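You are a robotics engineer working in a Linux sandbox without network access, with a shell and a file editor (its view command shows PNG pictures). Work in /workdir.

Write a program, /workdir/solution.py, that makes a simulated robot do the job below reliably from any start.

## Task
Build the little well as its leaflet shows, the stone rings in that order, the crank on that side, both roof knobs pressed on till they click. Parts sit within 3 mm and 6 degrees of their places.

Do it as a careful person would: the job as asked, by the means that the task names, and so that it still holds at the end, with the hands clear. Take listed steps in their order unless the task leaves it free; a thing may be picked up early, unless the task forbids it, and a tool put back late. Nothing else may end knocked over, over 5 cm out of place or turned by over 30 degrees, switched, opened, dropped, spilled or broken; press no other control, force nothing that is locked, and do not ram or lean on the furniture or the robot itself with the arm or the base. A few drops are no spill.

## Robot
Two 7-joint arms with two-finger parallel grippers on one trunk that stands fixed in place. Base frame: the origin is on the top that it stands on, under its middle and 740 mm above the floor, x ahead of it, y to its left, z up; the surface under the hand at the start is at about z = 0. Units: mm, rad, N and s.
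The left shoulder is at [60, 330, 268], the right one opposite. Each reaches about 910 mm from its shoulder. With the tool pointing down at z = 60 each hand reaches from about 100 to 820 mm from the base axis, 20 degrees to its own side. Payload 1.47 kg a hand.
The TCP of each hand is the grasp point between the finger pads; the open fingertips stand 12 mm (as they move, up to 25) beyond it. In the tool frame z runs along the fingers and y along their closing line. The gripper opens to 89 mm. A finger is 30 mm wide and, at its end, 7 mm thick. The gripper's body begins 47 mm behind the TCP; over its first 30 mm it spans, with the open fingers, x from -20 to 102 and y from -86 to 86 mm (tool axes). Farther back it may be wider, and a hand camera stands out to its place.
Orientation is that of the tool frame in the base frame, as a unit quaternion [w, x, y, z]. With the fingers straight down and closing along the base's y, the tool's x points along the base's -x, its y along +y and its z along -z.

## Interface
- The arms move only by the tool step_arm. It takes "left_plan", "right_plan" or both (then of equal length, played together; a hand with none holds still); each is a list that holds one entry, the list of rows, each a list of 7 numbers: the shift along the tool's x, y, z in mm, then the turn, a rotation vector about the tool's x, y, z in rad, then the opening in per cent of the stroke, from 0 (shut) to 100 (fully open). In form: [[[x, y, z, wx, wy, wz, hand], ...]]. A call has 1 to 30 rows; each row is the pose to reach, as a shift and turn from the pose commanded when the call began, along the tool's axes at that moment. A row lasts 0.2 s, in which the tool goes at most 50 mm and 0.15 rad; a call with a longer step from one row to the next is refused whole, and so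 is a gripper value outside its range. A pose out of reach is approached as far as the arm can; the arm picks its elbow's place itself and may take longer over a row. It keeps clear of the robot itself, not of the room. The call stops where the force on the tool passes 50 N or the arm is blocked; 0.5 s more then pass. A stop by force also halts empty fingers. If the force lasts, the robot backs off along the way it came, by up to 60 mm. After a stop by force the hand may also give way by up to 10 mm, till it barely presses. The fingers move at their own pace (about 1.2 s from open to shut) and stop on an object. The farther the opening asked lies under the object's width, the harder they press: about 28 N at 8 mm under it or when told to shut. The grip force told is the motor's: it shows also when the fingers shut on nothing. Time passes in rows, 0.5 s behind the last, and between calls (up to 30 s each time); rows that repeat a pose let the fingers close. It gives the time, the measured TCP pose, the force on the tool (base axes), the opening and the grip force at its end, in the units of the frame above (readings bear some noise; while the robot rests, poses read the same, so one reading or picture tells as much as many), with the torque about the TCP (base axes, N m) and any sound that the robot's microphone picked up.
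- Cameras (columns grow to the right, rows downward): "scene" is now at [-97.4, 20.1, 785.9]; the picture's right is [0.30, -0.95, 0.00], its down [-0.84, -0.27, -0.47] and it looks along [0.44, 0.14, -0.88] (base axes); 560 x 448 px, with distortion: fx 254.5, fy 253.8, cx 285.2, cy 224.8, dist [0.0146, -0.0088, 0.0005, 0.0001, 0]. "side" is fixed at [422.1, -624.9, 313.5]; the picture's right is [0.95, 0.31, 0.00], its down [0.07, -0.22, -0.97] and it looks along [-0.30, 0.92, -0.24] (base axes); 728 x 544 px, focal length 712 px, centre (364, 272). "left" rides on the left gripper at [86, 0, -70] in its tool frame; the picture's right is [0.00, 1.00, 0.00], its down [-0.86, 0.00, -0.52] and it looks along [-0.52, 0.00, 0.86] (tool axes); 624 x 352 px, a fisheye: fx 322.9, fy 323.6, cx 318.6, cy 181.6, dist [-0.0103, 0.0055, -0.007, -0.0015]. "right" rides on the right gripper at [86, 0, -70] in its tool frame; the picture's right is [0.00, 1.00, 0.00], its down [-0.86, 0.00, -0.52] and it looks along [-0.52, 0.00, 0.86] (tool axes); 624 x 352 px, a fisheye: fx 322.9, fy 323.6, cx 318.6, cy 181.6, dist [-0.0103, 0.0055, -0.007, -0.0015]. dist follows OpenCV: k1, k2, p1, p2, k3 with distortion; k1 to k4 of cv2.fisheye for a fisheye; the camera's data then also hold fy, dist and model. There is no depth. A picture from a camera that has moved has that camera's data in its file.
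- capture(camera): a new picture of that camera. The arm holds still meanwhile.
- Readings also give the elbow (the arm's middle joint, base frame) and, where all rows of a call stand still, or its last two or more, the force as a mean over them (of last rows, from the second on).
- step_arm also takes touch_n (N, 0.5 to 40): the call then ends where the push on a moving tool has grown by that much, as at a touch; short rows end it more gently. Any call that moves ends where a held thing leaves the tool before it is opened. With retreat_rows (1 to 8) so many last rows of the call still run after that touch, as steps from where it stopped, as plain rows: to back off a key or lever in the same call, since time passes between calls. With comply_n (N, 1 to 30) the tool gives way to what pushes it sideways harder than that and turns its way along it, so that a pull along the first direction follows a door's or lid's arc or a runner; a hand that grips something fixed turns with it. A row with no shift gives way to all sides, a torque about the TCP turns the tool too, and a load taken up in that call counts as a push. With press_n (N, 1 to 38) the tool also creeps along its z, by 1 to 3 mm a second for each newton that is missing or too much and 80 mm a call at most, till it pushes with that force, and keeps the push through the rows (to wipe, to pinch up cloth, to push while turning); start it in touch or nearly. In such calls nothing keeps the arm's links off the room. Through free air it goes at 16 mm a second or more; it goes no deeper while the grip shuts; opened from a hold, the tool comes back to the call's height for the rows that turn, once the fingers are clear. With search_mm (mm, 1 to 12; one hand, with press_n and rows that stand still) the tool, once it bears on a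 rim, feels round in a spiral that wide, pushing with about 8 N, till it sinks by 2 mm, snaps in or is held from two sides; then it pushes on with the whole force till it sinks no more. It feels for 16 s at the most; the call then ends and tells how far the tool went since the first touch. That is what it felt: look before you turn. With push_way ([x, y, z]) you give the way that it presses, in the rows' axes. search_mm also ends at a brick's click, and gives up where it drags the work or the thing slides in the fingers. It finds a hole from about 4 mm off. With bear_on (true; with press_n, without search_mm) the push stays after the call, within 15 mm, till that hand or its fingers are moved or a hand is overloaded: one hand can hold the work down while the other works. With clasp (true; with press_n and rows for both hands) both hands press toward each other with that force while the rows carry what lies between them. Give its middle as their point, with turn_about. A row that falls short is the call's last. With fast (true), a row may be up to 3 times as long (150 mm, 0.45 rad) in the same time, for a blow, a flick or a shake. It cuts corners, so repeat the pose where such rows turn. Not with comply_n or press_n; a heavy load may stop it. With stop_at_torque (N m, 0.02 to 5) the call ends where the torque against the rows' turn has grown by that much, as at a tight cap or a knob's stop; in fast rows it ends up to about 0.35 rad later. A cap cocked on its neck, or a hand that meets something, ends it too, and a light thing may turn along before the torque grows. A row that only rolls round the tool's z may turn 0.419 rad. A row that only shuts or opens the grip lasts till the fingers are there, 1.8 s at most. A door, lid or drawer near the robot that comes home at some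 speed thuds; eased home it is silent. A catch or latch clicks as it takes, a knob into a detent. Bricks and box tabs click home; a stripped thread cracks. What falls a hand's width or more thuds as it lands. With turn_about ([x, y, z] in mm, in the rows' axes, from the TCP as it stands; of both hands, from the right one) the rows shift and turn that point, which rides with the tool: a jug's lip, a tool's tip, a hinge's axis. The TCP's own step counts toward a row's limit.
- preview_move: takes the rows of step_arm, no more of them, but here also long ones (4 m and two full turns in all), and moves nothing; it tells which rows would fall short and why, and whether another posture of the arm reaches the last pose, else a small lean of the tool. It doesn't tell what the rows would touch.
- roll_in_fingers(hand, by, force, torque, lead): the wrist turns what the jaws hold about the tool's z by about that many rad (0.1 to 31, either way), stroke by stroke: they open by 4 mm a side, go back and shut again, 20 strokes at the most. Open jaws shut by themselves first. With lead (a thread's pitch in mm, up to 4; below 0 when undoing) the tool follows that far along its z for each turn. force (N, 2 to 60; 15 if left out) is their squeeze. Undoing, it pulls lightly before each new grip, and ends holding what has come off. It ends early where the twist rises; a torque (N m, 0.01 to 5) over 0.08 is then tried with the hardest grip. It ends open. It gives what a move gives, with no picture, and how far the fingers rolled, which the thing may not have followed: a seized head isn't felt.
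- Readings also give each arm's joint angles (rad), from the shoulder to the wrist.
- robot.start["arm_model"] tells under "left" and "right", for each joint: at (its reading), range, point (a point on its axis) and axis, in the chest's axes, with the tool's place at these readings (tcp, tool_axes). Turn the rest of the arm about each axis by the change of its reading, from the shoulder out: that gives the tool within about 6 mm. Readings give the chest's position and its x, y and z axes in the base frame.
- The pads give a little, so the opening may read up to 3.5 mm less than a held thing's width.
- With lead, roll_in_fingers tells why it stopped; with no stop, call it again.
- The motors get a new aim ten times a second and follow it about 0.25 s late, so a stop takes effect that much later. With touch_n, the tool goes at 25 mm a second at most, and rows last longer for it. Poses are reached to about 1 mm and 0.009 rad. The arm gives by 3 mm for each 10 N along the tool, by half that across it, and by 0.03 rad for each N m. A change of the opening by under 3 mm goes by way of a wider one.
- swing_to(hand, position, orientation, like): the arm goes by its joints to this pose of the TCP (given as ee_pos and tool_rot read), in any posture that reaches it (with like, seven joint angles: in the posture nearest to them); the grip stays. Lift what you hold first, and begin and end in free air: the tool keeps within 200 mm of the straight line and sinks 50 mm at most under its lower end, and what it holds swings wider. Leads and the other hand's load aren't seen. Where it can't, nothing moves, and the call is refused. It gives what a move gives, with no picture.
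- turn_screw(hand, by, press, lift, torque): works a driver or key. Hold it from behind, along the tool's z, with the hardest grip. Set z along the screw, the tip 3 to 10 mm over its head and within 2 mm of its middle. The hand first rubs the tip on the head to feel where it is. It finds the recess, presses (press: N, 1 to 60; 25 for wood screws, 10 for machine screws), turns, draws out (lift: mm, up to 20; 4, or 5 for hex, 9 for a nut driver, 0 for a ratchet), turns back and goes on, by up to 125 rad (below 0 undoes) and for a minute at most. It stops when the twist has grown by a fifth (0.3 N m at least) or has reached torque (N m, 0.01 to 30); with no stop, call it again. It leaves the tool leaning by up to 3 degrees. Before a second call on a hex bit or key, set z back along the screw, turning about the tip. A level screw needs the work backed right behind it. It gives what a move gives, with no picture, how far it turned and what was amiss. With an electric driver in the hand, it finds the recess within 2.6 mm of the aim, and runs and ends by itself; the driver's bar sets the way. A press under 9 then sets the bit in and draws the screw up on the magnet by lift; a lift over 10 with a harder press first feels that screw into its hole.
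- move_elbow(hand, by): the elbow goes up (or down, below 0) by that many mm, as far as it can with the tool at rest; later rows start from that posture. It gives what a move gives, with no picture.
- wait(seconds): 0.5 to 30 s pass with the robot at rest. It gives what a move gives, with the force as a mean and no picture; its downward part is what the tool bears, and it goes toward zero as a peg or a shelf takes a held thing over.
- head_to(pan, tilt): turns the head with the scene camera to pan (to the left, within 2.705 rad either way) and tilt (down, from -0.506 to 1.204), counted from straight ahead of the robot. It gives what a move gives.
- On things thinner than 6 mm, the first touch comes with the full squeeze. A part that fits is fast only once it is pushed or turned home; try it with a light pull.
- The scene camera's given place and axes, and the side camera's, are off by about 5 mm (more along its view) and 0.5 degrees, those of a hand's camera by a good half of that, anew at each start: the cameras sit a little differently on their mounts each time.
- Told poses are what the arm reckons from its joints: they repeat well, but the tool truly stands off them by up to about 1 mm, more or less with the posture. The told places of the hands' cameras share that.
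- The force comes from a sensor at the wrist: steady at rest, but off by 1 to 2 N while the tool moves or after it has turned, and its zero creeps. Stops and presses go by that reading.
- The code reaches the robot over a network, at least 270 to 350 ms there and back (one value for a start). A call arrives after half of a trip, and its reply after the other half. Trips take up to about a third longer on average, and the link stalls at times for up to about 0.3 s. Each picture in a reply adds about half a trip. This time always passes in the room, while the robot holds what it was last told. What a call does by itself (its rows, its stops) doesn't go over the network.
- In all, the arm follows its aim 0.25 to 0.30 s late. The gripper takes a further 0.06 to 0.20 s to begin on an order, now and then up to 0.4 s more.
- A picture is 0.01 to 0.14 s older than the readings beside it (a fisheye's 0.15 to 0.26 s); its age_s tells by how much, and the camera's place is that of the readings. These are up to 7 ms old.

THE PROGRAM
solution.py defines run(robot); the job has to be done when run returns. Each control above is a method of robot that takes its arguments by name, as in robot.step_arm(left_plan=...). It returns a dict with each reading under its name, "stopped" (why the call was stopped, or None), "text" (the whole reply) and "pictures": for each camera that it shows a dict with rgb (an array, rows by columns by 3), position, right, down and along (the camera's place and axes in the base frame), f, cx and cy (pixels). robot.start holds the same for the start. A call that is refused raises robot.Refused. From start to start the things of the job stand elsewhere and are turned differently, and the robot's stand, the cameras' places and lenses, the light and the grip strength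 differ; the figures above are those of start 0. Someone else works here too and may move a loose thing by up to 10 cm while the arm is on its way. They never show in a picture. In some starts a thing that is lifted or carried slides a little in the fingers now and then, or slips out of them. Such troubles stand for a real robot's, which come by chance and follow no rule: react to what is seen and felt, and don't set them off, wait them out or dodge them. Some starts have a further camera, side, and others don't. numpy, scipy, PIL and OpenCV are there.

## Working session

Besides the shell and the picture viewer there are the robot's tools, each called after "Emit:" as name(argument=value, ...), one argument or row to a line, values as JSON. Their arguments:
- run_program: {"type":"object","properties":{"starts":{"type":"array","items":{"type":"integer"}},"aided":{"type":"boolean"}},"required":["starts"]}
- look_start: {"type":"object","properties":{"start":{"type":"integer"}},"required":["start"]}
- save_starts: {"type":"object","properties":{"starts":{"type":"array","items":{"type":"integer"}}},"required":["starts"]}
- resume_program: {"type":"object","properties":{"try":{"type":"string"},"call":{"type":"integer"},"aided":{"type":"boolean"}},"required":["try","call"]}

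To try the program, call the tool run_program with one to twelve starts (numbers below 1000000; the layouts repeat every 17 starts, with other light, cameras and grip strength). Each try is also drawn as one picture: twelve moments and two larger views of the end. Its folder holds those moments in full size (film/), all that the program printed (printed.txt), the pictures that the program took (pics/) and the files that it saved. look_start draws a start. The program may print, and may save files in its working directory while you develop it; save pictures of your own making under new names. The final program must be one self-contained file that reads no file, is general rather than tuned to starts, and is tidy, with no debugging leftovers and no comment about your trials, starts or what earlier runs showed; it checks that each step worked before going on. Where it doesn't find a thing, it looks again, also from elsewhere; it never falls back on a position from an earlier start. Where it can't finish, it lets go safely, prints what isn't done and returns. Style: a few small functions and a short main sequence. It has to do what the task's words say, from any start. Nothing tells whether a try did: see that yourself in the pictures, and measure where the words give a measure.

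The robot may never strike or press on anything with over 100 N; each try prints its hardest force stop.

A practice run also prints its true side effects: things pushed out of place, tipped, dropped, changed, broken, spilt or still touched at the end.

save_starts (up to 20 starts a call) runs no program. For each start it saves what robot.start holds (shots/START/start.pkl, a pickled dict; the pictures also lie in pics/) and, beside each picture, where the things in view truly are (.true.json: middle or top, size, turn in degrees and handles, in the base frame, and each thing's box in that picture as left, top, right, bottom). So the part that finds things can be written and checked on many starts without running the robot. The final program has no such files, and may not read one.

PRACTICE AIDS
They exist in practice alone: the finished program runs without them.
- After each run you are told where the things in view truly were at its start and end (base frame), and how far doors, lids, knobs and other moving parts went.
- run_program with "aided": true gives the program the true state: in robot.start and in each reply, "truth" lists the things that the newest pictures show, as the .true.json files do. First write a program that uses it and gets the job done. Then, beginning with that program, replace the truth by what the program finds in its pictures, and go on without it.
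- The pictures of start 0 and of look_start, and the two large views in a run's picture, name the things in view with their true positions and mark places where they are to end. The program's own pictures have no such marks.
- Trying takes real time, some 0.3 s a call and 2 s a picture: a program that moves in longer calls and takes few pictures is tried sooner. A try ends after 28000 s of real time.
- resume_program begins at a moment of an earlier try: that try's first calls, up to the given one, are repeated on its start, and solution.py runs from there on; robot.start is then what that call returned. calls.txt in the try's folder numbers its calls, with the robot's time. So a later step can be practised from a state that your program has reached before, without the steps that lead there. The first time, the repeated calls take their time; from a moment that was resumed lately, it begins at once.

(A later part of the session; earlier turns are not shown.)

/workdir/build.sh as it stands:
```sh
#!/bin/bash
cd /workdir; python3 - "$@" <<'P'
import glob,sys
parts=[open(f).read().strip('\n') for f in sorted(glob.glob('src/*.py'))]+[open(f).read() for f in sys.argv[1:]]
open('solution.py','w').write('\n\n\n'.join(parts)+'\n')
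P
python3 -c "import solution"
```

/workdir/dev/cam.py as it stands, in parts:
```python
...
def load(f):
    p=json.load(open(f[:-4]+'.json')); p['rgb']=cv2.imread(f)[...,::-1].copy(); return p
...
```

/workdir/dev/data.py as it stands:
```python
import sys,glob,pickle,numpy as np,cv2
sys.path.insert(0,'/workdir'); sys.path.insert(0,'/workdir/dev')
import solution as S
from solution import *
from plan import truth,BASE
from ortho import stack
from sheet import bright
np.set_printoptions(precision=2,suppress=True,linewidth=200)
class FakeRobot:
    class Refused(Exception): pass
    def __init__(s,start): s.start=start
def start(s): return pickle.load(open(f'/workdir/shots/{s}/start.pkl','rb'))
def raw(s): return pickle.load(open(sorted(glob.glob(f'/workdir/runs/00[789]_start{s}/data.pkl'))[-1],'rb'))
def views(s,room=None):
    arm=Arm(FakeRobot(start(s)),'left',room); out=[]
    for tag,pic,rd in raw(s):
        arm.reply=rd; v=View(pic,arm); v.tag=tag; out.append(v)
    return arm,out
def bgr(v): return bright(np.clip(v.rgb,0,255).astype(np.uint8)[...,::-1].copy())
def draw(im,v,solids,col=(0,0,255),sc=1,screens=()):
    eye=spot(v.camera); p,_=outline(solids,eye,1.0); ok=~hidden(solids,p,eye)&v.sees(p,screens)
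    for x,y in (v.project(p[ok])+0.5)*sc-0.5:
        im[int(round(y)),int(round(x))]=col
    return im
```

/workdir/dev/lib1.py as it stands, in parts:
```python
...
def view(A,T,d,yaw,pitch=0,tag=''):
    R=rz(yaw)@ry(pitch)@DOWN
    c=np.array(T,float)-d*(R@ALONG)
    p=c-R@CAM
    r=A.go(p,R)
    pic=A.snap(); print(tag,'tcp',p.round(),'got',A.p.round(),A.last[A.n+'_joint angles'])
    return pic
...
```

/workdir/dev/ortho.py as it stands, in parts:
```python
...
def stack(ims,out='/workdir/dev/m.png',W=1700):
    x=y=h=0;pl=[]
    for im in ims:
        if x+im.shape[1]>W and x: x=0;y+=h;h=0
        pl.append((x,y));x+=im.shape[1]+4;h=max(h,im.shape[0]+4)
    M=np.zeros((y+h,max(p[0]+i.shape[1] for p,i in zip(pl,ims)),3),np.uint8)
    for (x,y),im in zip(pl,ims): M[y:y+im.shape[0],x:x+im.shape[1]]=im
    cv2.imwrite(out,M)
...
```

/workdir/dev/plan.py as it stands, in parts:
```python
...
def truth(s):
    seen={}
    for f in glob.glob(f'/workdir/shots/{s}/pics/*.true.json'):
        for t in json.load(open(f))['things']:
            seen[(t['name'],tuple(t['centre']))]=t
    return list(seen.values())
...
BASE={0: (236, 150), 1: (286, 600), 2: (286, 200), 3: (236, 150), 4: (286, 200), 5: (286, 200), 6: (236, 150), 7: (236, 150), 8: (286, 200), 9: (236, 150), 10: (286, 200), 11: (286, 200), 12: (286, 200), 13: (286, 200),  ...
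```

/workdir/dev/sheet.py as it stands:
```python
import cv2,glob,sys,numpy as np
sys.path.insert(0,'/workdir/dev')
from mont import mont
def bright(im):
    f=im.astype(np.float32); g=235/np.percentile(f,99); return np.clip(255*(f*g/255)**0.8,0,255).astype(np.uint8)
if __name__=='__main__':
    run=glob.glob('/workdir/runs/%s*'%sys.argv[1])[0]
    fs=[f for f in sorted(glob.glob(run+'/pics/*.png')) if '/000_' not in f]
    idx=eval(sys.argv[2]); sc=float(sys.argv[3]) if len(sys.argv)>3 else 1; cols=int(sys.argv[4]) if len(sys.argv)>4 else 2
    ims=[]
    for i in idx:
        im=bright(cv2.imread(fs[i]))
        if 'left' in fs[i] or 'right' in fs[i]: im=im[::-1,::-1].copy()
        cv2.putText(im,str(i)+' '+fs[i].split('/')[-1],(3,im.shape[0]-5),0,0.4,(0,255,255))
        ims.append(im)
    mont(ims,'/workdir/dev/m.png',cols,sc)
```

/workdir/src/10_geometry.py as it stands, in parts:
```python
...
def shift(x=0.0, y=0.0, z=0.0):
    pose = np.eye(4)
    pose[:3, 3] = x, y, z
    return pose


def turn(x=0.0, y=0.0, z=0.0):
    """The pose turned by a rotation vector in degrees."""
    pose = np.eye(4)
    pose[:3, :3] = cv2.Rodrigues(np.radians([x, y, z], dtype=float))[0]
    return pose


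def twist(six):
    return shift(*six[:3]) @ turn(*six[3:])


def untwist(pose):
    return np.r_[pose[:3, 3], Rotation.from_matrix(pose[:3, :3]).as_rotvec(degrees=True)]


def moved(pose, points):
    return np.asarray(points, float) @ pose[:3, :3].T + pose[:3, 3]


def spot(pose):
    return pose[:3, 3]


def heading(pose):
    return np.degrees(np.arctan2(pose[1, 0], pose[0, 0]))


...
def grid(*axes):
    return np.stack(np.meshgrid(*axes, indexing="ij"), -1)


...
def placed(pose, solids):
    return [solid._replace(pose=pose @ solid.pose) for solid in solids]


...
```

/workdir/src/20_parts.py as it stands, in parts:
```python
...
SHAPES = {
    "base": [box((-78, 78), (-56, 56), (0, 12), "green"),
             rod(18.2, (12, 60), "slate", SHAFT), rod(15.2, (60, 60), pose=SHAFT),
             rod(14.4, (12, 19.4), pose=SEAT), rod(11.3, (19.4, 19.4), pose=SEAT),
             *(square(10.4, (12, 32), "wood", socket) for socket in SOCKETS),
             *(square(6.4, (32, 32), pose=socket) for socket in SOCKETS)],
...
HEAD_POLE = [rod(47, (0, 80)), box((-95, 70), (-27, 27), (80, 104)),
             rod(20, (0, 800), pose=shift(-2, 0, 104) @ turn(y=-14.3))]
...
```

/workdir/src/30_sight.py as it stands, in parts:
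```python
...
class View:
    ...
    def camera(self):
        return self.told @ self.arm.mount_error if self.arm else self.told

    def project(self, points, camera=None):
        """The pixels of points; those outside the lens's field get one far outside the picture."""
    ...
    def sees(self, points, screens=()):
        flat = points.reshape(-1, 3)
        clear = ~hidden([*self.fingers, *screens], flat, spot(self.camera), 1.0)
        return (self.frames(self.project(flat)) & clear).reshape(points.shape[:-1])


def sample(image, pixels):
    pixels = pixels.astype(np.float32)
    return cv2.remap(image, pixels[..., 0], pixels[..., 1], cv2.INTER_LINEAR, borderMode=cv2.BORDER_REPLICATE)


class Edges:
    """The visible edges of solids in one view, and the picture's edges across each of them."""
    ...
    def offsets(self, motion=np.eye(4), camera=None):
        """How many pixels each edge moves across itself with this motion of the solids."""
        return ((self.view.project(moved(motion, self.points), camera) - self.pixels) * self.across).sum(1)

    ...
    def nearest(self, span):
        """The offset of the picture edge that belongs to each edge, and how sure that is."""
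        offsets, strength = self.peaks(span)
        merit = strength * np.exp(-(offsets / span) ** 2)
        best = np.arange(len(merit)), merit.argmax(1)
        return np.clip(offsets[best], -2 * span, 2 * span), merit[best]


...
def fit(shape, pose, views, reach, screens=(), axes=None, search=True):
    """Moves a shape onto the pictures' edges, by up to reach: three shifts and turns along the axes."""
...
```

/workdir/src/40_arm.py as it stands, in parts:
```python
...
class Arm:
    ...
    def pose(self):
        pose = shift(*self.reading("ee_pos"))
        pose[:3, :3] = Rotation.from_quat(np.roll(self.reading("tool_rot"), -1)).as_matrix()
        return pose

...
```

View /workdir/dev/m.png

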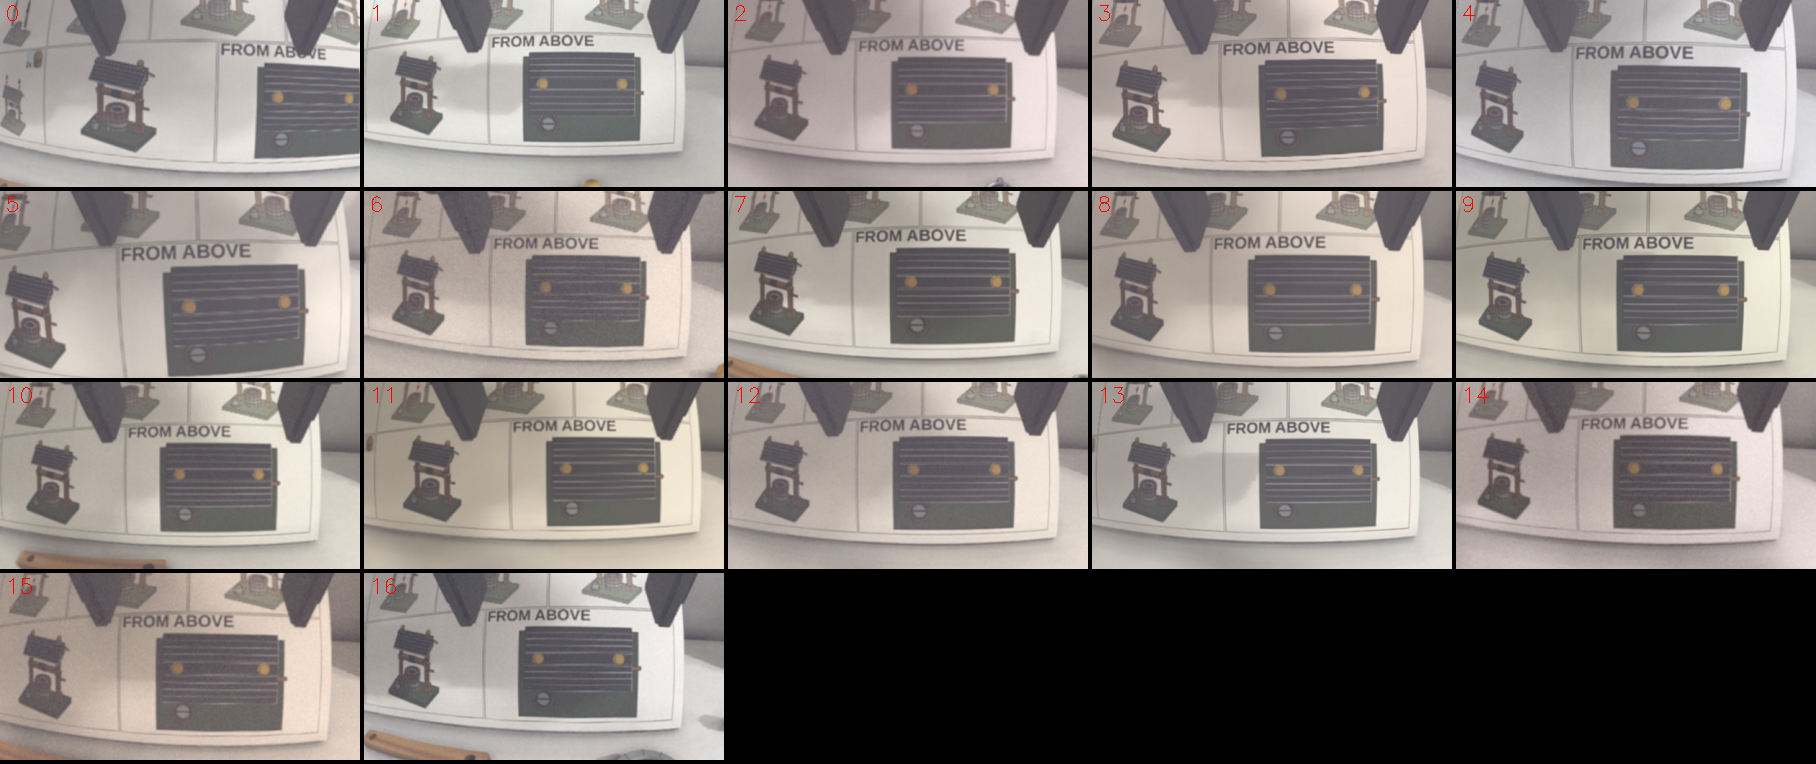

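```bash
cd /workdir
cat > dev/t1.py <<'E'
from data import *
import time
def calibrate(arm,shape,pose,views,screens=()):
    for span in (6,4,2.5,2.5,1.8,1.2,1.2):
        rows,vals,ws=[],[],[]
        for v in views:
            e=Edges(placed(pose,shape),v,screens); o,m=e.nearest(span)
            J=[e.offsets(camera=v.camera@twist(0.1*np.eye(6)[k]))*10 for k in range(6)]
            J+=[e.offsets(pose@twist(0.1*np.eye(6)[k])@inv(pose))*10 for k in (0,1,5)]
            rows.append(np.stack(J,1)); vals.append(o); ws.append(m)
        J=np.vstack(rows); o=np.hstack(vals); w=np.hstack(ws)
        prior=np.r_[[1/9]*3,[1/0.25]*3,0,0,0]
        d=np.linalg.solve((J.T*w)@J+np.diag(prior+1e-6),J.T@(w*o)-prior*np.r_[untwist(arm.mount_error),0,0,0])
        arm.mount_error=arm.mount_error@twist(d[:6]); pose=pose@twist([d[6],d[7],0,0,0,d[8]])
    return pose,w.mean(),np.sqrt((w*o*o).sum()/w.sum())
if __name__=='__main__':
  for s in range(17):
    arm,V=views(s); B=[v for v in V if v.tag=='base']
    p0=shift(*BASE[s])@turn(z=-90)
    t=time.time()
    fs=[fit(SHAPES['base'],p0,[v],(8,8,6,0,0,3)) for v in B]
    print(s,' '.join(str(untwist(inv(p0)@f.pose)[[0,1,2,5]])+'%.2f'%f.score for f in fs),'%.1f'%(time.time()-t))
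    p,sc,r=calibrate(arm,SHAPES['base'],p0,B)
    fs=[fit(SHAPES['base'],p,[v],(2,2,2,0,0,1),search=False) for v in V[:7]]
    print('    ',untwist(arm.mount_error),untwist(inv(p0)@p)[[0,1,5]],'%.2f %.2f'%(sc,r),' '.join(str(untwist(inv(p)@f.pose)[:3].round(1)) for f in fs))
E
cd dev && python3 t1.py
```

```text
0 [ 1.3   1.41 -1.24  0.11]0.60 [-0.25  1.6  -1.26  0.21]0.52 [-0.38  0.63 -1.25  0.08]0.57 0.4
     [-1.17  1.12 -0.65 -0.06  0.45  0.3 ] [0.41 0.98 0.01] 0.58 0.46 [ 1.4 -1.2 -0.9] [1.1 0.8 1.3] [-0.2  0.2  0.5] [-0.7 -0.  -0.5] [ 0.1 -0.   0.1] [-0.1 -0.1 -0.1] [ 0.   0.  -0.1]
1 [-1.85  1.88 -2.41 -0.09]0.57 [ 0.46 -0.97 -2.5   0.06]0.57 [ 3.22  1.57 -2.05 -0.16]0.60 0.4
     [ 0.13 -0.61 -3.42  0.12  0.02 -0.06] [ 0.71  1.74 -0.01] 0.57 0.47 [-0.   0.5  1.2] [-0.4 -0.7 -1.8] [ 0.   0.6 -0.4] [ 1.4 -0.1 -1.2] [ 0.  -0.  -0.1] [-0.1 -0.1 -0.1] [-0.1  0.   0.3]
2 [-1.4   1.77 -1.34 -0.44]0.54 [-2.91 -0.45 -1.95 -0.35]0.49 [-1.13 -1.18 -1.64 -0.41]0.57 0.4
     [ 0.5   0.96 -1.53  0.11  0.28  0.18] [-1.31  0.25 -0.46] 0.54 0.49 [ 0.1 -1.8 -0. ] [-1.   0.8  1.4] [ 0.6  0.5 -0.2] [ 1.5 -0.7 -0.5] [0.2 0.1 0.3] [ 0.  -0.3 -0.3] [-0.   0.  -0.1]
3 [ 1.75  0.27 -0.61  0.14]0.60 [ 1.48 -0.23 -1.07  0.17]0.57 [ 1.41  0.37 -0.93  0.19]0.62 0.4
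     [-0.68  0.52 -0.68  0.03  0.18  0.13] [1.53 0.26 0.11] 0.59 0.49 [ 1.7 -1.  -1.1] [1.4 0.6 1.1] [-0.7  0.1  0.4] [-0.2 -0.1 -1.1] [0.2 0.1 0.2] [-0.  -0.4 -0.2] [-0.   0.  -0.2]
4 [ 1.18 -2.59  1.76  0.14]0.62 [ 1.24 -0.74  1.32  0.12]0.55 [-0.81 -0.11  1.48  0.07]0.59 0.4
     [-2.1  -0.41  1.93 -0.12  0.25  0.22] [ 0.12 -1.38 -0.02] 0.59 0.46 [ 1.  -1.5 -1.4] [0.8 0.4 1.1] [-0.2  0.4 -0. ] [ 1.7  0.6 -2.2] [ 0.2 -0.   0.3] [-0.  -0.3 -0.3] [ 0.1  0.  -0.2]
5 [ 2.25  3.75  1.65 -0.08]0.60 [-2.45  3.78  1.49 -0.04]0.53 [-2.68 -0.51  1.72 -0.12]0.57 0.4
     [0.92 1.74 2.62 0.16 0.35 0.16] [-0.18  1.56 -0.12] 0.57 0.47 [ 1.2 -1.6 -1.1] [ 0.8 -0.1 -0.5] [0.2 0.5 0.7] [ 0.5  0.2 -1.5] [0.1 0.1 0.2] [-0.  -0.1 -0.1] [-0.  0.  0.]
6 [ 0.54 -0.03 -7.01 -0.04]0.50 [-1.79 -0.1  -7.24 -0.05]0.49 [-1.23 -2.02 -7.24 -0.14]0.55 0.4
     [-0.41  4.35 -2.38  0.8   0.26  0.24] [ 0.67 -0.47 -0.25] 0.23 0.74 [-1.1  1.2  3.4] [ 0.8 -1.3  1.8] [ 1.9  0.6 -0.1] [-0.1 -0.8 -1.4] [-0.2  0.  -2.1] [-0.   0.3  0.3] [ 0.3  0.1 -0.9]
7 [4.72 1.78 3.59 0.2 ]0.60 [ 0.01  6.08  3.49 -0.3 ]0.56 [-4.5   1.38  3.43 -0.34]0.61 0.4
     [ 0.08 -3.89  4.12 -1.47  0.01  0.04] [ 0.16  1.55 -0.03] 0.36 0.67 [0.6 0.3 0.8] [-1.1 -0.8  2.7] [-0.9  0.3  0.6] [0.8 0.2 1.9] [0.8 0.  0.7] [-0.1  1.2  0.5] [-0.8 -0.1  0.5]
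8 [ 5.27 -2.14 -0.51  0.05]0.59 [ 3.48  3.96 -0.8   0.07]0.55 [-3.03  2.46 -0.49  0.07]0.60 0.4
     [-0.02 -2.65  0.58 -1.48 -0.55 -0.45] [0.68 0.48 0.5 ] 0.34 0.69 [-0.3  1.1  1.2] [0.5 0.2 1.3] [-1.7  0.2  1. ] [-0.1  2.5  0.3] [ 0.6 -0.3  0.2] [0.5 0.5 0.1] [ 0.2 -0.1 -0.3]
9 [ 1.56  0.91 -1.75  0.05]0.65 [-2.78  1.42 -1.9   0.11]0.55 [-3.43 -2.04 -1.7   0.08]0.65 0.4
     [ 0.23  2.28 -1.03 -0.1   0.37  0.19] [-0.94 -0.6   0.08] 0.52 0.58 [ 0.  -0.  -0.7] [-0.6 -1.  -1.9] [-1.5  0.1  1. ] [-0.1 -0.2 -0.5] [ 0.8 -0.   0.6] [-0.3  0.3  0.3] [-0.7  0.1  0.4]
10 [-1.65 -2.41 -7.54 -0.09]0.56 [ 2.07 -1.71 -7.76 -0.37]0.52 [ 1.85  2.09 -8.07 -0.18]0.59 0.3
     [-1.02 -4.83 -2.87 -1.97 -0.02  0.05] [-0.97  0.28 -0.08] 0.31 0.70 [-1.5  0.4  0. ] [ 2.7 -1.6  0.2] [0.3 0.8 0.6] [-0.3  0.9  0.1] [-0.5 -0.8 -1.5] [-0.1  0.2  0.2] [ 0.1  0.  -0.4]
11 [ 3.03 -0.8  -1.8  -0.07]0.60 [ 2.19  1.29 -2.37 -0.07]0.55 [-0.12  1.11 -2.06 -0.11]0.61 0.4
     [-1.37  2.17 -1.16 -0.02  0.12  0.15] [ 1.25  0.14 -0.17] 0.56 0.52 [ 0.9 -0.4 -0.2] [0.3 0.2 1.3] [0.3 0.2 0.4] [ 2.1 -0.3 -0.7] [0.5 0.  0.4] [ 0.1 -0.  -0.1] [-0.   0.   0.1]
12 [1.92 1.59 0.93 0.15]0.57 [-0.32  1.74  0.66  0.19]0.52 [-0.44  0.03  0.63  0.19]0.59 0.4
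     [-0.13  0.67  1.28  0.03  0.28  0.12] [0.65 0.79 0.16] 0.57 0.46 [ 1.4 -0.5 -0.9] [1.2 0.9 1. ] [-0.4 -0.3 -0.7] [ 0.7  0.9 -2.7] [ 0.2 -0.   0.2] [-0.1 -0.1 -0.1] [ 0.1  0.  -0.2]
13 [ 3.47  1.58 -1.63  0.12]0.61 [ 0.36  2.96 -2.44  0.21]0.56 [-1.46  0.88 -1.84  0.07]0.63 0.4
     [-0.29  2.5  -0.86 -0.07  0.17  0.12] [0.67 1.18 0.1 ] 0.56 0.50 [ 0.8  0.5 -0.9] [ 0.3  0.2 -0.1] [-0.4 -0.3 -0.6] [ 0.6 -0.4 -0.9] [0.8 0.1 0.6] [ 0.1 -0.1 -0.2] [-0.2  0.   0.3]
14 [-0.27 -0.99  2.72  0.11]0.54 [2.84 1.53 2.26 0.02]0.51 [-0.07  4.86  2.32  0.02]0.56 0.4
     [ 0.12  0.29  1.32  0.43 -0.7  -0.47] [-0.12  1.24  0.38] 0.38 0.65 [1.4 1.1 1.7] [ 0.2 -0.2  1.1] [-0.2 -0.1  2.8] [0.3 0.9 0.7] [0.2 0.  0.6] [0.4 0.2 0.1] [-0.1  1.3  0.4]
15 [ 0.19 -2.1  -0.6  -0.37]0.49 [ 3.18 -0.01 -1.05 -0.45]0.50 [ 0.99  3.28 -1.19 -0.41]0.54 0.4
     [ 0.56  0.22 -1.04  0.04 -0.79 -0.49] [0.46 0.48 0.05] 0.37 0.62 [0.8 1.1 0.8] [-0.6 -0.5  2.1] [-0.2  0.9 -1.6] [0.  1.1 1.9] [ 0.1 -0.4 -0. ] [ 0.2 -0.3 -0.3] [-0.   0.6 -0.1]
16 [ 0.49 -0.65 -0.74 -0.56]0.56 [ 2.76  0.45 -1.08 -0.6 ]0.58 [ 1.46  3.49 -0.67 -0.61]0.61 0.4
     [-1.35  0.48 -1.37  0.15 -0.13 -0.05] [ 0.93  1.14 -0.5 ] 0.50 0.58 [-0.6 -2.  -2.3] [-0.8  0.8  0.9] [ 0.8  1.6 -1.5] [ 0.8 -0.4  2.2] [ 0.2 -0.   0.3] [-0.  -0.1 -0. ] [-0.1  0.6  0.4]
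```

```bash
cd /workdir && cat >> src/30_sight.py <<'E'


def calibrate(arm, shape, pose, views):
    """Works out how the arm's camera truly sits from views of a shape on the table; gives the shape's pose."""
    spread = np.array([5, 5, 5, 0.3, 0.3, 0.3, 50, 50, 0.2, 0.4, 0.4, 10])
    for reach in (12, 2):
        seen = [fit(shape, pose, [view], (reach, reach, reach, 1, 1, 3)).pose for view in views]
        every = [Edges(placed(at, shape), view, ()) for at, view in zip(seen, views)]
        level = shift(*spot(pose)[:2]) @ turn(z=heading(pose))

        def misses(x):
            return np.hstack([edges.offsets(level @ twist(x[6:]) @ inv(at), edges.view.told @ twist(x[:6]))
                              * 12 / np.sqrt(len(edges.points)) for at, edges in zip(seen, every)] + [x / spread])

        found = least_squares(misses, np.zeros(12)).x
        arm.mount_error, pose = twist(found[:6]), level @ twist(found[6:])
    return pose
E
./build.sh; cat >> dev/data.py <<'E'
import re,os
def runtruth(s):
    T={}
    for t in truth(s):
        c=np.array(t['centre'],float); P=shift(c[0],c[1])@turn(z=t['yaw']); n=t['name']
        k={'grey stone ring':'grey','cream stone ring':'cream','red stone ring':'red','toy pail':'pail','well post':'post','windlass':'windlass','tie beam':'beam','well roof':'roof','roof knob':'knob','well leaflet':'leaflet'}.get(n)
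        if k=='post': P=P@shift(0,6,5)
        if k=='windlass': P=P@shift(-11.7,-6,7.8)@turn(x=-17)
        if k: T.setdefault(k,[]).append(P)
    a,b=T['post']; T['block']=[shift(*((spot(a)+spot(b))/2)[:2])@turn(z=heading(a))]
    T['base']=[shift(*BASE[s])@turn(z=-90)]
    if 'leaflet' not in T: T['leaflet']=[{1:shift(633,605)@turn(z=-90),11:shift(638,188)@turn(z=-89)}[s]]
    return T
def calviews(s,room=None):
    arm,V=views(s,room); f=f'/workdir/dev/cache_cal{s}.pkl'
    if not os.path.exists(f):
        p=calibrate(arm,SHAPES['base'],shift(*BASE[s])@turn(z=-90),[v for v in V if v.tag=='base']); pickle.dump((p,arm.mount_error),open(f,'wb'))
    p,arm.mount_error=pickle.load(open(f,'rb'))
    return arm,V,p
E
cat > dev/t2.py <<'E'
from data import *
for s in range(17):
    arm,V,p=calviews(s); p0=shift(*BASE[s])@turn(z=-90)
    fs=[fit(SHAPES['base'],p,[v],(2,2,2,0,0,1),search=False) for v in V[:7]]
    print(s,untwist(arm.mount_error),untwist(inv(p0)@p),' '.join(str(untwist(inv(p)@f.pose)[:3].round(1)) for f in fs))
E
cd dev && time python3 t2.py
```

```text
0 [-0.8   1.   -0.67 -0.1   0.35  0.2 ] [ 0.35  0.95 -0.   -0.1   0.21  0.03] [ 1.3 -1.1 -1.1] [0.9 0.2 1.4] [-0.2  0.1  0.2] [-0.8  0.4  0. ] [ 0.1  0.  -0. ] [-0.1 -0.1 -0.1] [-0.1  0.1  0.1]
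1 [ 0.48 -0.73 -3.41  0.09 -0.09 -0.06] [ 0.64  1.72 -0.01 -0.06  0.16 -0.06] [-0.3  0.5  1.1] [-0.2 -0.6 -1.1] [ 0.2  0.9 -0.8] [ 1.3 -0.7 -0.1] [-0.   0.  -0.2] [-0.  -0.1 -0.2] [-0.1  0.   0.4]
2 [ 0.78  0.83 -1.58  0.06  0.2   0.1 ] [-1.37  0.2   0.   -0.14  0.25 -0.45] [ 0.3 -1.5  0.4] [-1.2  0.9  1.8] [ 0.3  0.8 -0.8] [ 1.4 -0.5  0.1] [0.1 0.1 0.2] [ 0.  -0.3 -0.3] [-0.1  0.   0. ]
3 [-0.58  0.21 -0.61 -0.07  0.14  0.08] [ 1.46  0.18  0.01 -0.15  0.09  0.13] [ 1.7 -1.1 -1. ] [1.4 0.4 1.5] [-0.8  0.2  0.2] [-0.4  0.2 -0.8] [0.2 0.1 0.1] [ 0.  -0.4 -0.3] [ 0.   0.1 -0.2]
4 [-1.89 -0.34  1.89 -0.1   0.19  0.11] [ 0.07 -1.39  0.    0.01  0.25  0.04] [ 1.  -1.1 -1.5] [0.9 0.1 1.3] [-0.5  0.2 -0.5] [ 0.9 -0.9 -0.4] [0.1 0.  0.2] [-0.  -0.2 -0.2] [-0.1  0.  -0. ]
5 [1.47 1.65 2.64 0.13 0.19 0.1 ] [-0.21  1.57  0.   -0.07  0.16 -0.14] [ 0.9 -1.6 -1.4] [1.1 1.  1. ] [ 0.   0.6 -0. ] [ 0.4 -0.8 -0.3] [0. 0. 0.] [-0.  -0.2 -0.1] [-0.1  0.   0.1]
6 [ 0.6   4.49 -5.76  0.01  0.13  0.11] [-0.54 -1.01 -0.01  0.05  0.14 -0.15] [ 0.1 -0.1 -0.2] [-0.9 -0.4 -0.7] [ 1.2 -0.5  1.3] [0.4 0.2 0.3] [ 0.1 -0.1  0.1] [-0.2 -0.  -0.1] [0.1 0.1 0. ]
7 [ 0.2   1.91  5.43 -0.07 -0.02  0.02] [ 0.1   1.6   0.01  0.08  0.1  -0.18] [-0.3 -1.9 -1.7] [-0.6  0.6  0.6] [ 0.2  1.3 -0.9] [ 0.7 -0.5  0.7] [-0.  0.  0.] [ 0.  -0.1 -0. ] [-0.1 -0.1 -0. ]
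8 [-2.7   4.42  1.56  0.19  0.1   0.09] [ 1.14  0.09 -0.   -0.17  0.19  0.01] [0.8 0.1 0.2] [0.9 0.  1.5] [-0.8  0.3 -0.2] [ 1.1 -0.6 -0.3] [-0.   0.1  0. ] [ 0.1 -0.2 -0.2] [-0.2 -0.   0.2]
9 [ 1.02  2.93 -0.31 -0.01  0.15  0.06] [-1.08 -0.66  0.   -0.12  0.24  0.05] [ 0.3  0.5 -0.1] [-0.  -0.1 -0.5] [-1.4 -0.1 -0.4] [-0.4  0.4 -0. ] [ 0.2  0.  -0.1] [-0.1 -0.2 -0.1] [-0.1  0.1  0.1]
10 [-1.46  2.13 -7.7  -0.13 -0.21 -0.13] [-0.09 -0.14 -0.01  0.03  0.07 -0.17] [ 0.   0.4 -0.5] [ 0.7 -0.   0.5] [-0.9  0.1 -0.7] [ 0.5 -0.8  0.5] [ 0.2 -0.   0.3] [-0.1 -0.1 -0.2] [ 0.1  0.1 -0.1]
11 [-1.45  2.55 -0.99  0.07  0.14  0.09] [ 1.33  0.13 -0.   -0.02  0.19 -0.13] [ 0.6 -0.2 -0. ] [0.9 0.4 1.5] [0.  0.  0.2] [ 2.  -0.2 -1.1] [0.1 0.  0.2] [-0.  -0.2 -0.2] [-0.1  0.   0. ]
12 [0.25 0.62 1.23 0.01 0.16 0.09] [ 0.58  0.75 -0.   -0.1   0.25  0.13] [ 1.5 -0.6 -1.2] [0.9 0.8 1.2] [-0.3 -0.4 -0.2] [ 0.3 -0.5 -1.1] [0.1 0.  0.1] [-0.  -0.1 -0.1] [-0.  0. -0.]
13 [-0.16  3.36 -0.46  0.12  0.15  0.08] [ 0.85  1.18 -0.    0.03  0.32  0.09] [ 0.3  0.6 -0.6] [-0.1  0.1 -1. ] [-0.1 -0.5  0.1] [ 0.1 -0.7 -1. ] [0.2 0.1 0.2] [-0.  -0.3 -0.4] [-0.1  0.1  0.2]
14 [-2.66 -0.77  1.99  0.18 -0.09 -0.06] [-0.17  1.9   0.    0.02  0.19  0.05] [ 0.8  0.3 -1.4] [1.5 0.6 1.3] [ 0.5 -0.7  0.4] [ 0.5 -0.5 -1.2] [0.1 0.1 0.2] [ 0.  -0.2 -0.2] [-0.1  0.  -0.1]
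15 [-2.11  0.69 -1.13  0.18 -0.17 -0.09] [ 0.44  0.57 -0.   -0.02  0.17 -0.4 ] [ 1.   0.1 -0.1] [-0.3  1.1  1.4] [0.4 1.2 0.1] [ 1.1 -0.5  1.3] [0.1 0.  0.1] [ 0.  -0.1 -0.1] [-0.   0.  -0.1]
16 [-2.31 -0.16 -1.03 -0.01  0.08  0.06] [ 0.87  1.35 -0.   -0.03  0.09 -0.62] [-0.5 -2.6 -1.4] [-0.7  0.7  0.9] [ 1.   1.8 -1. ] [ 0.8 -0.8  1. ] [0.2 0.  0. ] [-0.1 -0.3 -0.3] [-0.1  0.1  0.2]
real	0m21.491s
user	0m37.553s
sys	0m0.820s
```

```bash
cd /workdir && cat > dev/t3.py <<'E'
from data import *
PTS={'grey':[(22.7*np.cos(a),22.7*np.sin(a),12) for a in np.arange(0,6.28,0.2)],'pail':[(0,0,z) for z in (4,8,12,16)],'knob':[(0,0,9),(2,0,9),(-2,0,9),(0,2,9),(0,-2,9)],
 'beam':[(x,0,10) for x in range(-40,41,5)],'roof':[(x,y,37-abs(y)*0.9) for x in range(-40,41,10) for y in (-25,0,25)],'windlass':[(x,0,0) for x in (-40,-30,-20,20,30,40)],
 'post':[(0,0,z) for z in range(30,110,10)],'block':[(x,y,23) for x in (-42,-18,18,42) for y in(-12,12)],'base':[(x,y,12) for x in (-25,0,30,60) for y in (-45,45)]}
PTS['cream']=PTS['red']=PTS['grey']
res={}
for s in range(17):
    arm,V,p=calviews(s); T=runtruth(s)
    for k in PTS:
        for P in T[k]:
            vs=[v for v in V[:4] if v.sees(moved(P,PTS[k]),arm.column+HEAD_POLE).all()]
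            if not vs: print('unseen',s,k); continue
            f=fit(SHAPES[k],P,vs,(4,4,0,0,0,3 if k in('beam','roof','windlass','post','block','base') else 0))
            for v in vs:
                c=np.median(sample(v.rgb,v.project(moved(f.pose,PTS[k]))[None])[0],0)
                white=np.median(v.rgb.reshape(-1,3),0)
                lc=np.log(c/white)
                res.setdefault(k,[]).append((s,lc.mean(),lc[0]-lc[1],lc[1]-lc[2],f.score,*untwist(inv(P)@f.pose)[[0,1,5]]))
for k,r in res.items():
    r=np.array(r); print(k,len(r))
    for q in (0,5,50,95,100): print('   ',q,np.percentile(r[:,1:],q,axis=0))
pickle.dump(res,open('res.pkl','wb'))
E
cd dev && export OMP_NUM_THREADS=1 && time python3 t3.py
```

```text
unseen 1 base
unseen 4 base
unseen 5 base
unseen 6 windlass
unseen 12 base
grey 73
    0 [-0.56 -0.03 -0.07  0.26 -2.11 -2.08 -0.  ]
    5 [-0.44 -0.02 -0.05  0.45 -1.69 -1.87 -0.  ]
    50 [-0.22 -0.01 -0.03  0.58  0.44  0.27  0.  ]
    95 [-0.01  0.01 -0.01  0.66  1.83  2.04  0.  ]
    100 [ 0.02  0.01 -0.    0.67  2.65  2.13  0.  ]
pail 45
    0 [-0.89 -0.06 -0.17  0.33 -1.86 -2.68 -0.  ]
    5 [-0.82 -0.05 -0.15  0.38 -1.86 -1.53 -0.  ]
    50 [-0.34 -0.04 -0.06  0.43  0.28  0.34  0.  ]
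    95 [-0.08 -0.02 -0.03  0.53  1.19  2.    0.  ]
    100 [ 0.1  -0.01 -0.01  0.53  1.23  2.22  0.  ]
knob 79
    0 [-0.53 -0.02  0.01  0.36 -3.2  -2.08 -0.  ]
    5 [-0.49  0.17  0.38  0.38 -1.97 -2.02 -0.  ]
    50 [-0.3   0.2   0.47  0.55 -0.94 -0.62  0.  ]
    95 [-0.12  0.22  0.61  0.66  1.98  1.19  0.  ]
    100 [0.15 0.23 0.64 0.69 3.38 2.75 0.  ]
beam 35
    0 [-0.61  0.18  0.07  0.4  -1.62 -1.7  -0.53]
    5 [-0.52  0.19  0.1   0.45 -1.6  -1.7  -0.44]
    50 [-0.33  0.21  0.16  0.63  0.07 -0.79  0.02]
    95 [-0.16  0.24  0.19  0.72  1.49  1.19  0.38]
    100 [-0.12  0.24  0.19  0.73  1.49  1.25  0.38]
roof 35
    0 [-0.94 -0.03 -0.16  0.39 -1.64 -2.44 -0.67]
    5 [-0.89 -0.02 -0.15  0.4  -0.94 -1.95 -0.52]
    50 [-0.72  0.   -0.12  0.54  0.38 -0.21 -0.  ]
    95 [-0.56  0.03 -0.1   0.63  1.92  1.64  0.38]
    100 [-0.52  0.04 -0.09  0.63  2.51  1.79  0.61]
windlass 31
    0 [-0.49  0.14  0.07  0.33 -1.02 -1.27 -0.75]
    5 [-0.44  0.16  0.11  0.34 -1.   -1.03 -0.65]
    50 [-0.31  0.21  0.15  0.48  0.41  1.04 -0.15]
    95 [-0.04  0.23  0.23  0.56  2.07  2.93  0.62]
    100 [-0.03  0.24  0.23  0.56  2.34  3.28  0.94]
post 81
    0 [-0.78  0.12 -0.02  0.27 -2.99 -1.7  -2.35]
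    5 [-0.67  0.14  0.02  0.28 -2.54 -1.67 -2.31]
    50 [-0.43  0.19  0.12  0.39 -0.68  0.59 -0.08]
    95 [-0.28  0.25  0.23  0.46  0.65  2.3   3.67]
    100 [-0.24  0.25  0.24  0.47  1.98  3.64  4.21]
block 49
    0 [-0.48  0.15  0.12  0.29 -1.76 -1.59 -0.71]
    5 [-0.44  0.16  0.16  0.32 -1.72 -0.45 -0.65]
    50 [-0.29  0.18  0.23  0.43 -0.1   0.79  0.18]
    95 [-0.13  0.2   0.27  0.49  1.19  2.37  0.57]
    100 [-0.09  0.21  0.3   0.49  2.04  2.56  0.68]
base 17
    0 [-0.59 -0.11  0.02  0.49 -1.1  -1.33 -0.4 ]
    5 [-0.56 -0.11  0.02  0.49 -1.1  -1.02 -0.31]
    50 [-0.42 -0.09  0.04  0.62  0.08  0.27  0.07]
    95 [-0.3  -0.07  0.08  0.68  2.06  1.79  0.18]
    100 [-0.29 -0.06  0.08  0.68  2.12  1.79  0.18]
cream 38
    0 [-0.47 -0.01 -0.02  0.34 -1.83 -1.84 -0.  ]
    5 [-0.32  0.    0.02  0.41 -1.69 -1.47 -0.  ]
    50 [-0.12  0.03  0.06  0.54 -0.03  0.34  0.  ]
    95 [0.08 0.04 0.07 0.62 2.09 2.06 0.  ]
    100 [0.13 0.04 0.08 0.66 2.18 2.06 0.  ]
red 33
    0 [-0.61 -0.02 -0.06  0.36 -2.35 -2.09 -0.  ]
    5 [-0.57  0.13 -0.05  0.39 -1.68 -1.93 -0.  ]
    50 [-0.34  0.23 -0.    0.63  0.06  0.05  0.  ]
    95 [-0.09  0.27  0.01  0.7   1.19  1.93  0.  ]
    100 [0.01 0.28 0.02 0.71 1.23 2.09 0.  ]
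real	0m13.548s
user	0m13.383s
sys	0m0.156s
```

```bash
cd /workdir && cat > dev/t4.py <<'E'
from data import *
def rect(v,F,ur,vr,px=2.0,grid=20):
    a,b=np.meshgrid(np.arange(ur[0],ur[1],1/px),np.arange(vr[1],vr[0],-1/px))
    X=moved(F,np.stack([a,b,0*a],-1)); im=bright(np.clip(sample(v.rgb,v.project(X)),0,255).astype(np.uint8)[...,::-1].copy())
    for g in range(int(np.ceil(ur[0]/grid))*grid,int(ur[1]),grid):
        x=int((g-ur[0])*px); cv2.putText(im,str(g),(x,10),0,0.33,(0,0,255))
        for h in range(int(np.ceil(vr[0]/grid))*grid,int(vr[1]),grid):
            y=int((vr[1]-h)*px); cv2.drawMarker(im,(x,y),(255,255,0),cv2.MARKER_CROSS,4); cv2.putText(im,str(h),(0,y),0,0.33,(0,0,255))
    return im
if __name__=='__main__':
    s=7; arm,V,p=calviews(s); T=runtruth(s)
    F=T['leaflet'][0]@shift(0,-96.5,0)@turn(x=60)
    stack([rect(V[i],F,(-230,230),(-20,325)) for i in (7,8,9,1)],W=1900)
E
cd dev && python3 t4.py
```

```text
(no output)
```

View /workdir/dev/m.png

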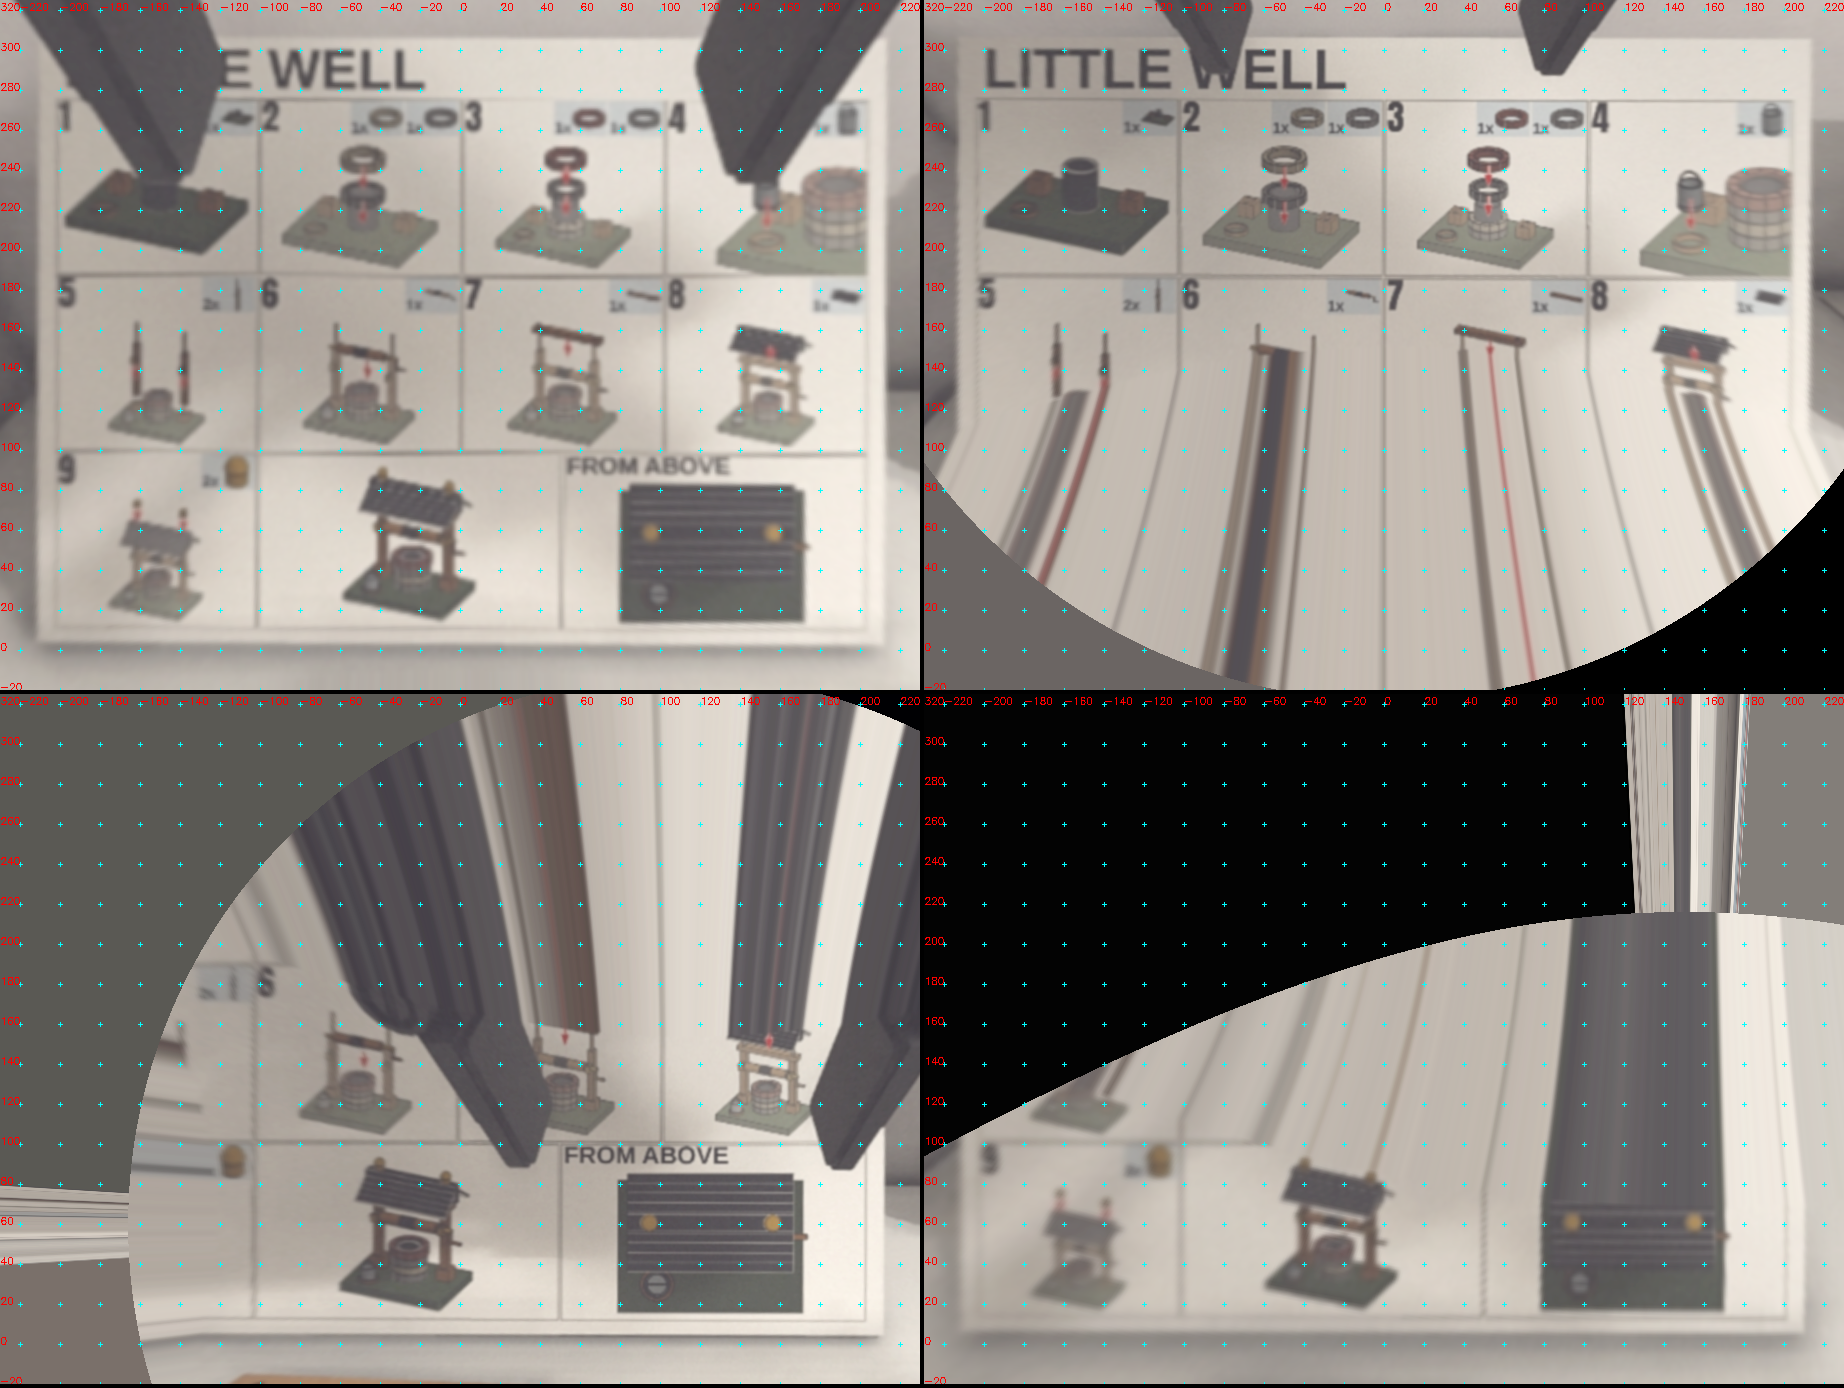

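```bash
cd /workdir && cat > dev/t5.py <<'E'
from data import *
ims=[]
for s in range(17):
    arm,V,p=calviews(s); bx,by=BASE[s]
    row=[]
    for v in V[:2]:
        G=grid(np.arange(bx-150,bx+250,3.),np.arange(by+290,by+380,1.),[0.])[:,:,0]
        im=sample(v.rgb,v.project(G)); im[~v.sees(G)]=0
        im=bright(np.clip(im,0,255).astype(np.uint8)[...,::-1].copy()); im=cv2.resize(im,None,fx=2,fy=1); im[:8,90]=(0,0,255); im[:8,10::20]=(255,0,0); row.append(im)
    im=np.hstack(row); cv2.putText(im,str(s),(5,30),0,0.6,(0,0,255)); ims.append(im)
stack(ims,W=1850)
E
cd dev && python3 t5.py
```

```text
(no output)
```

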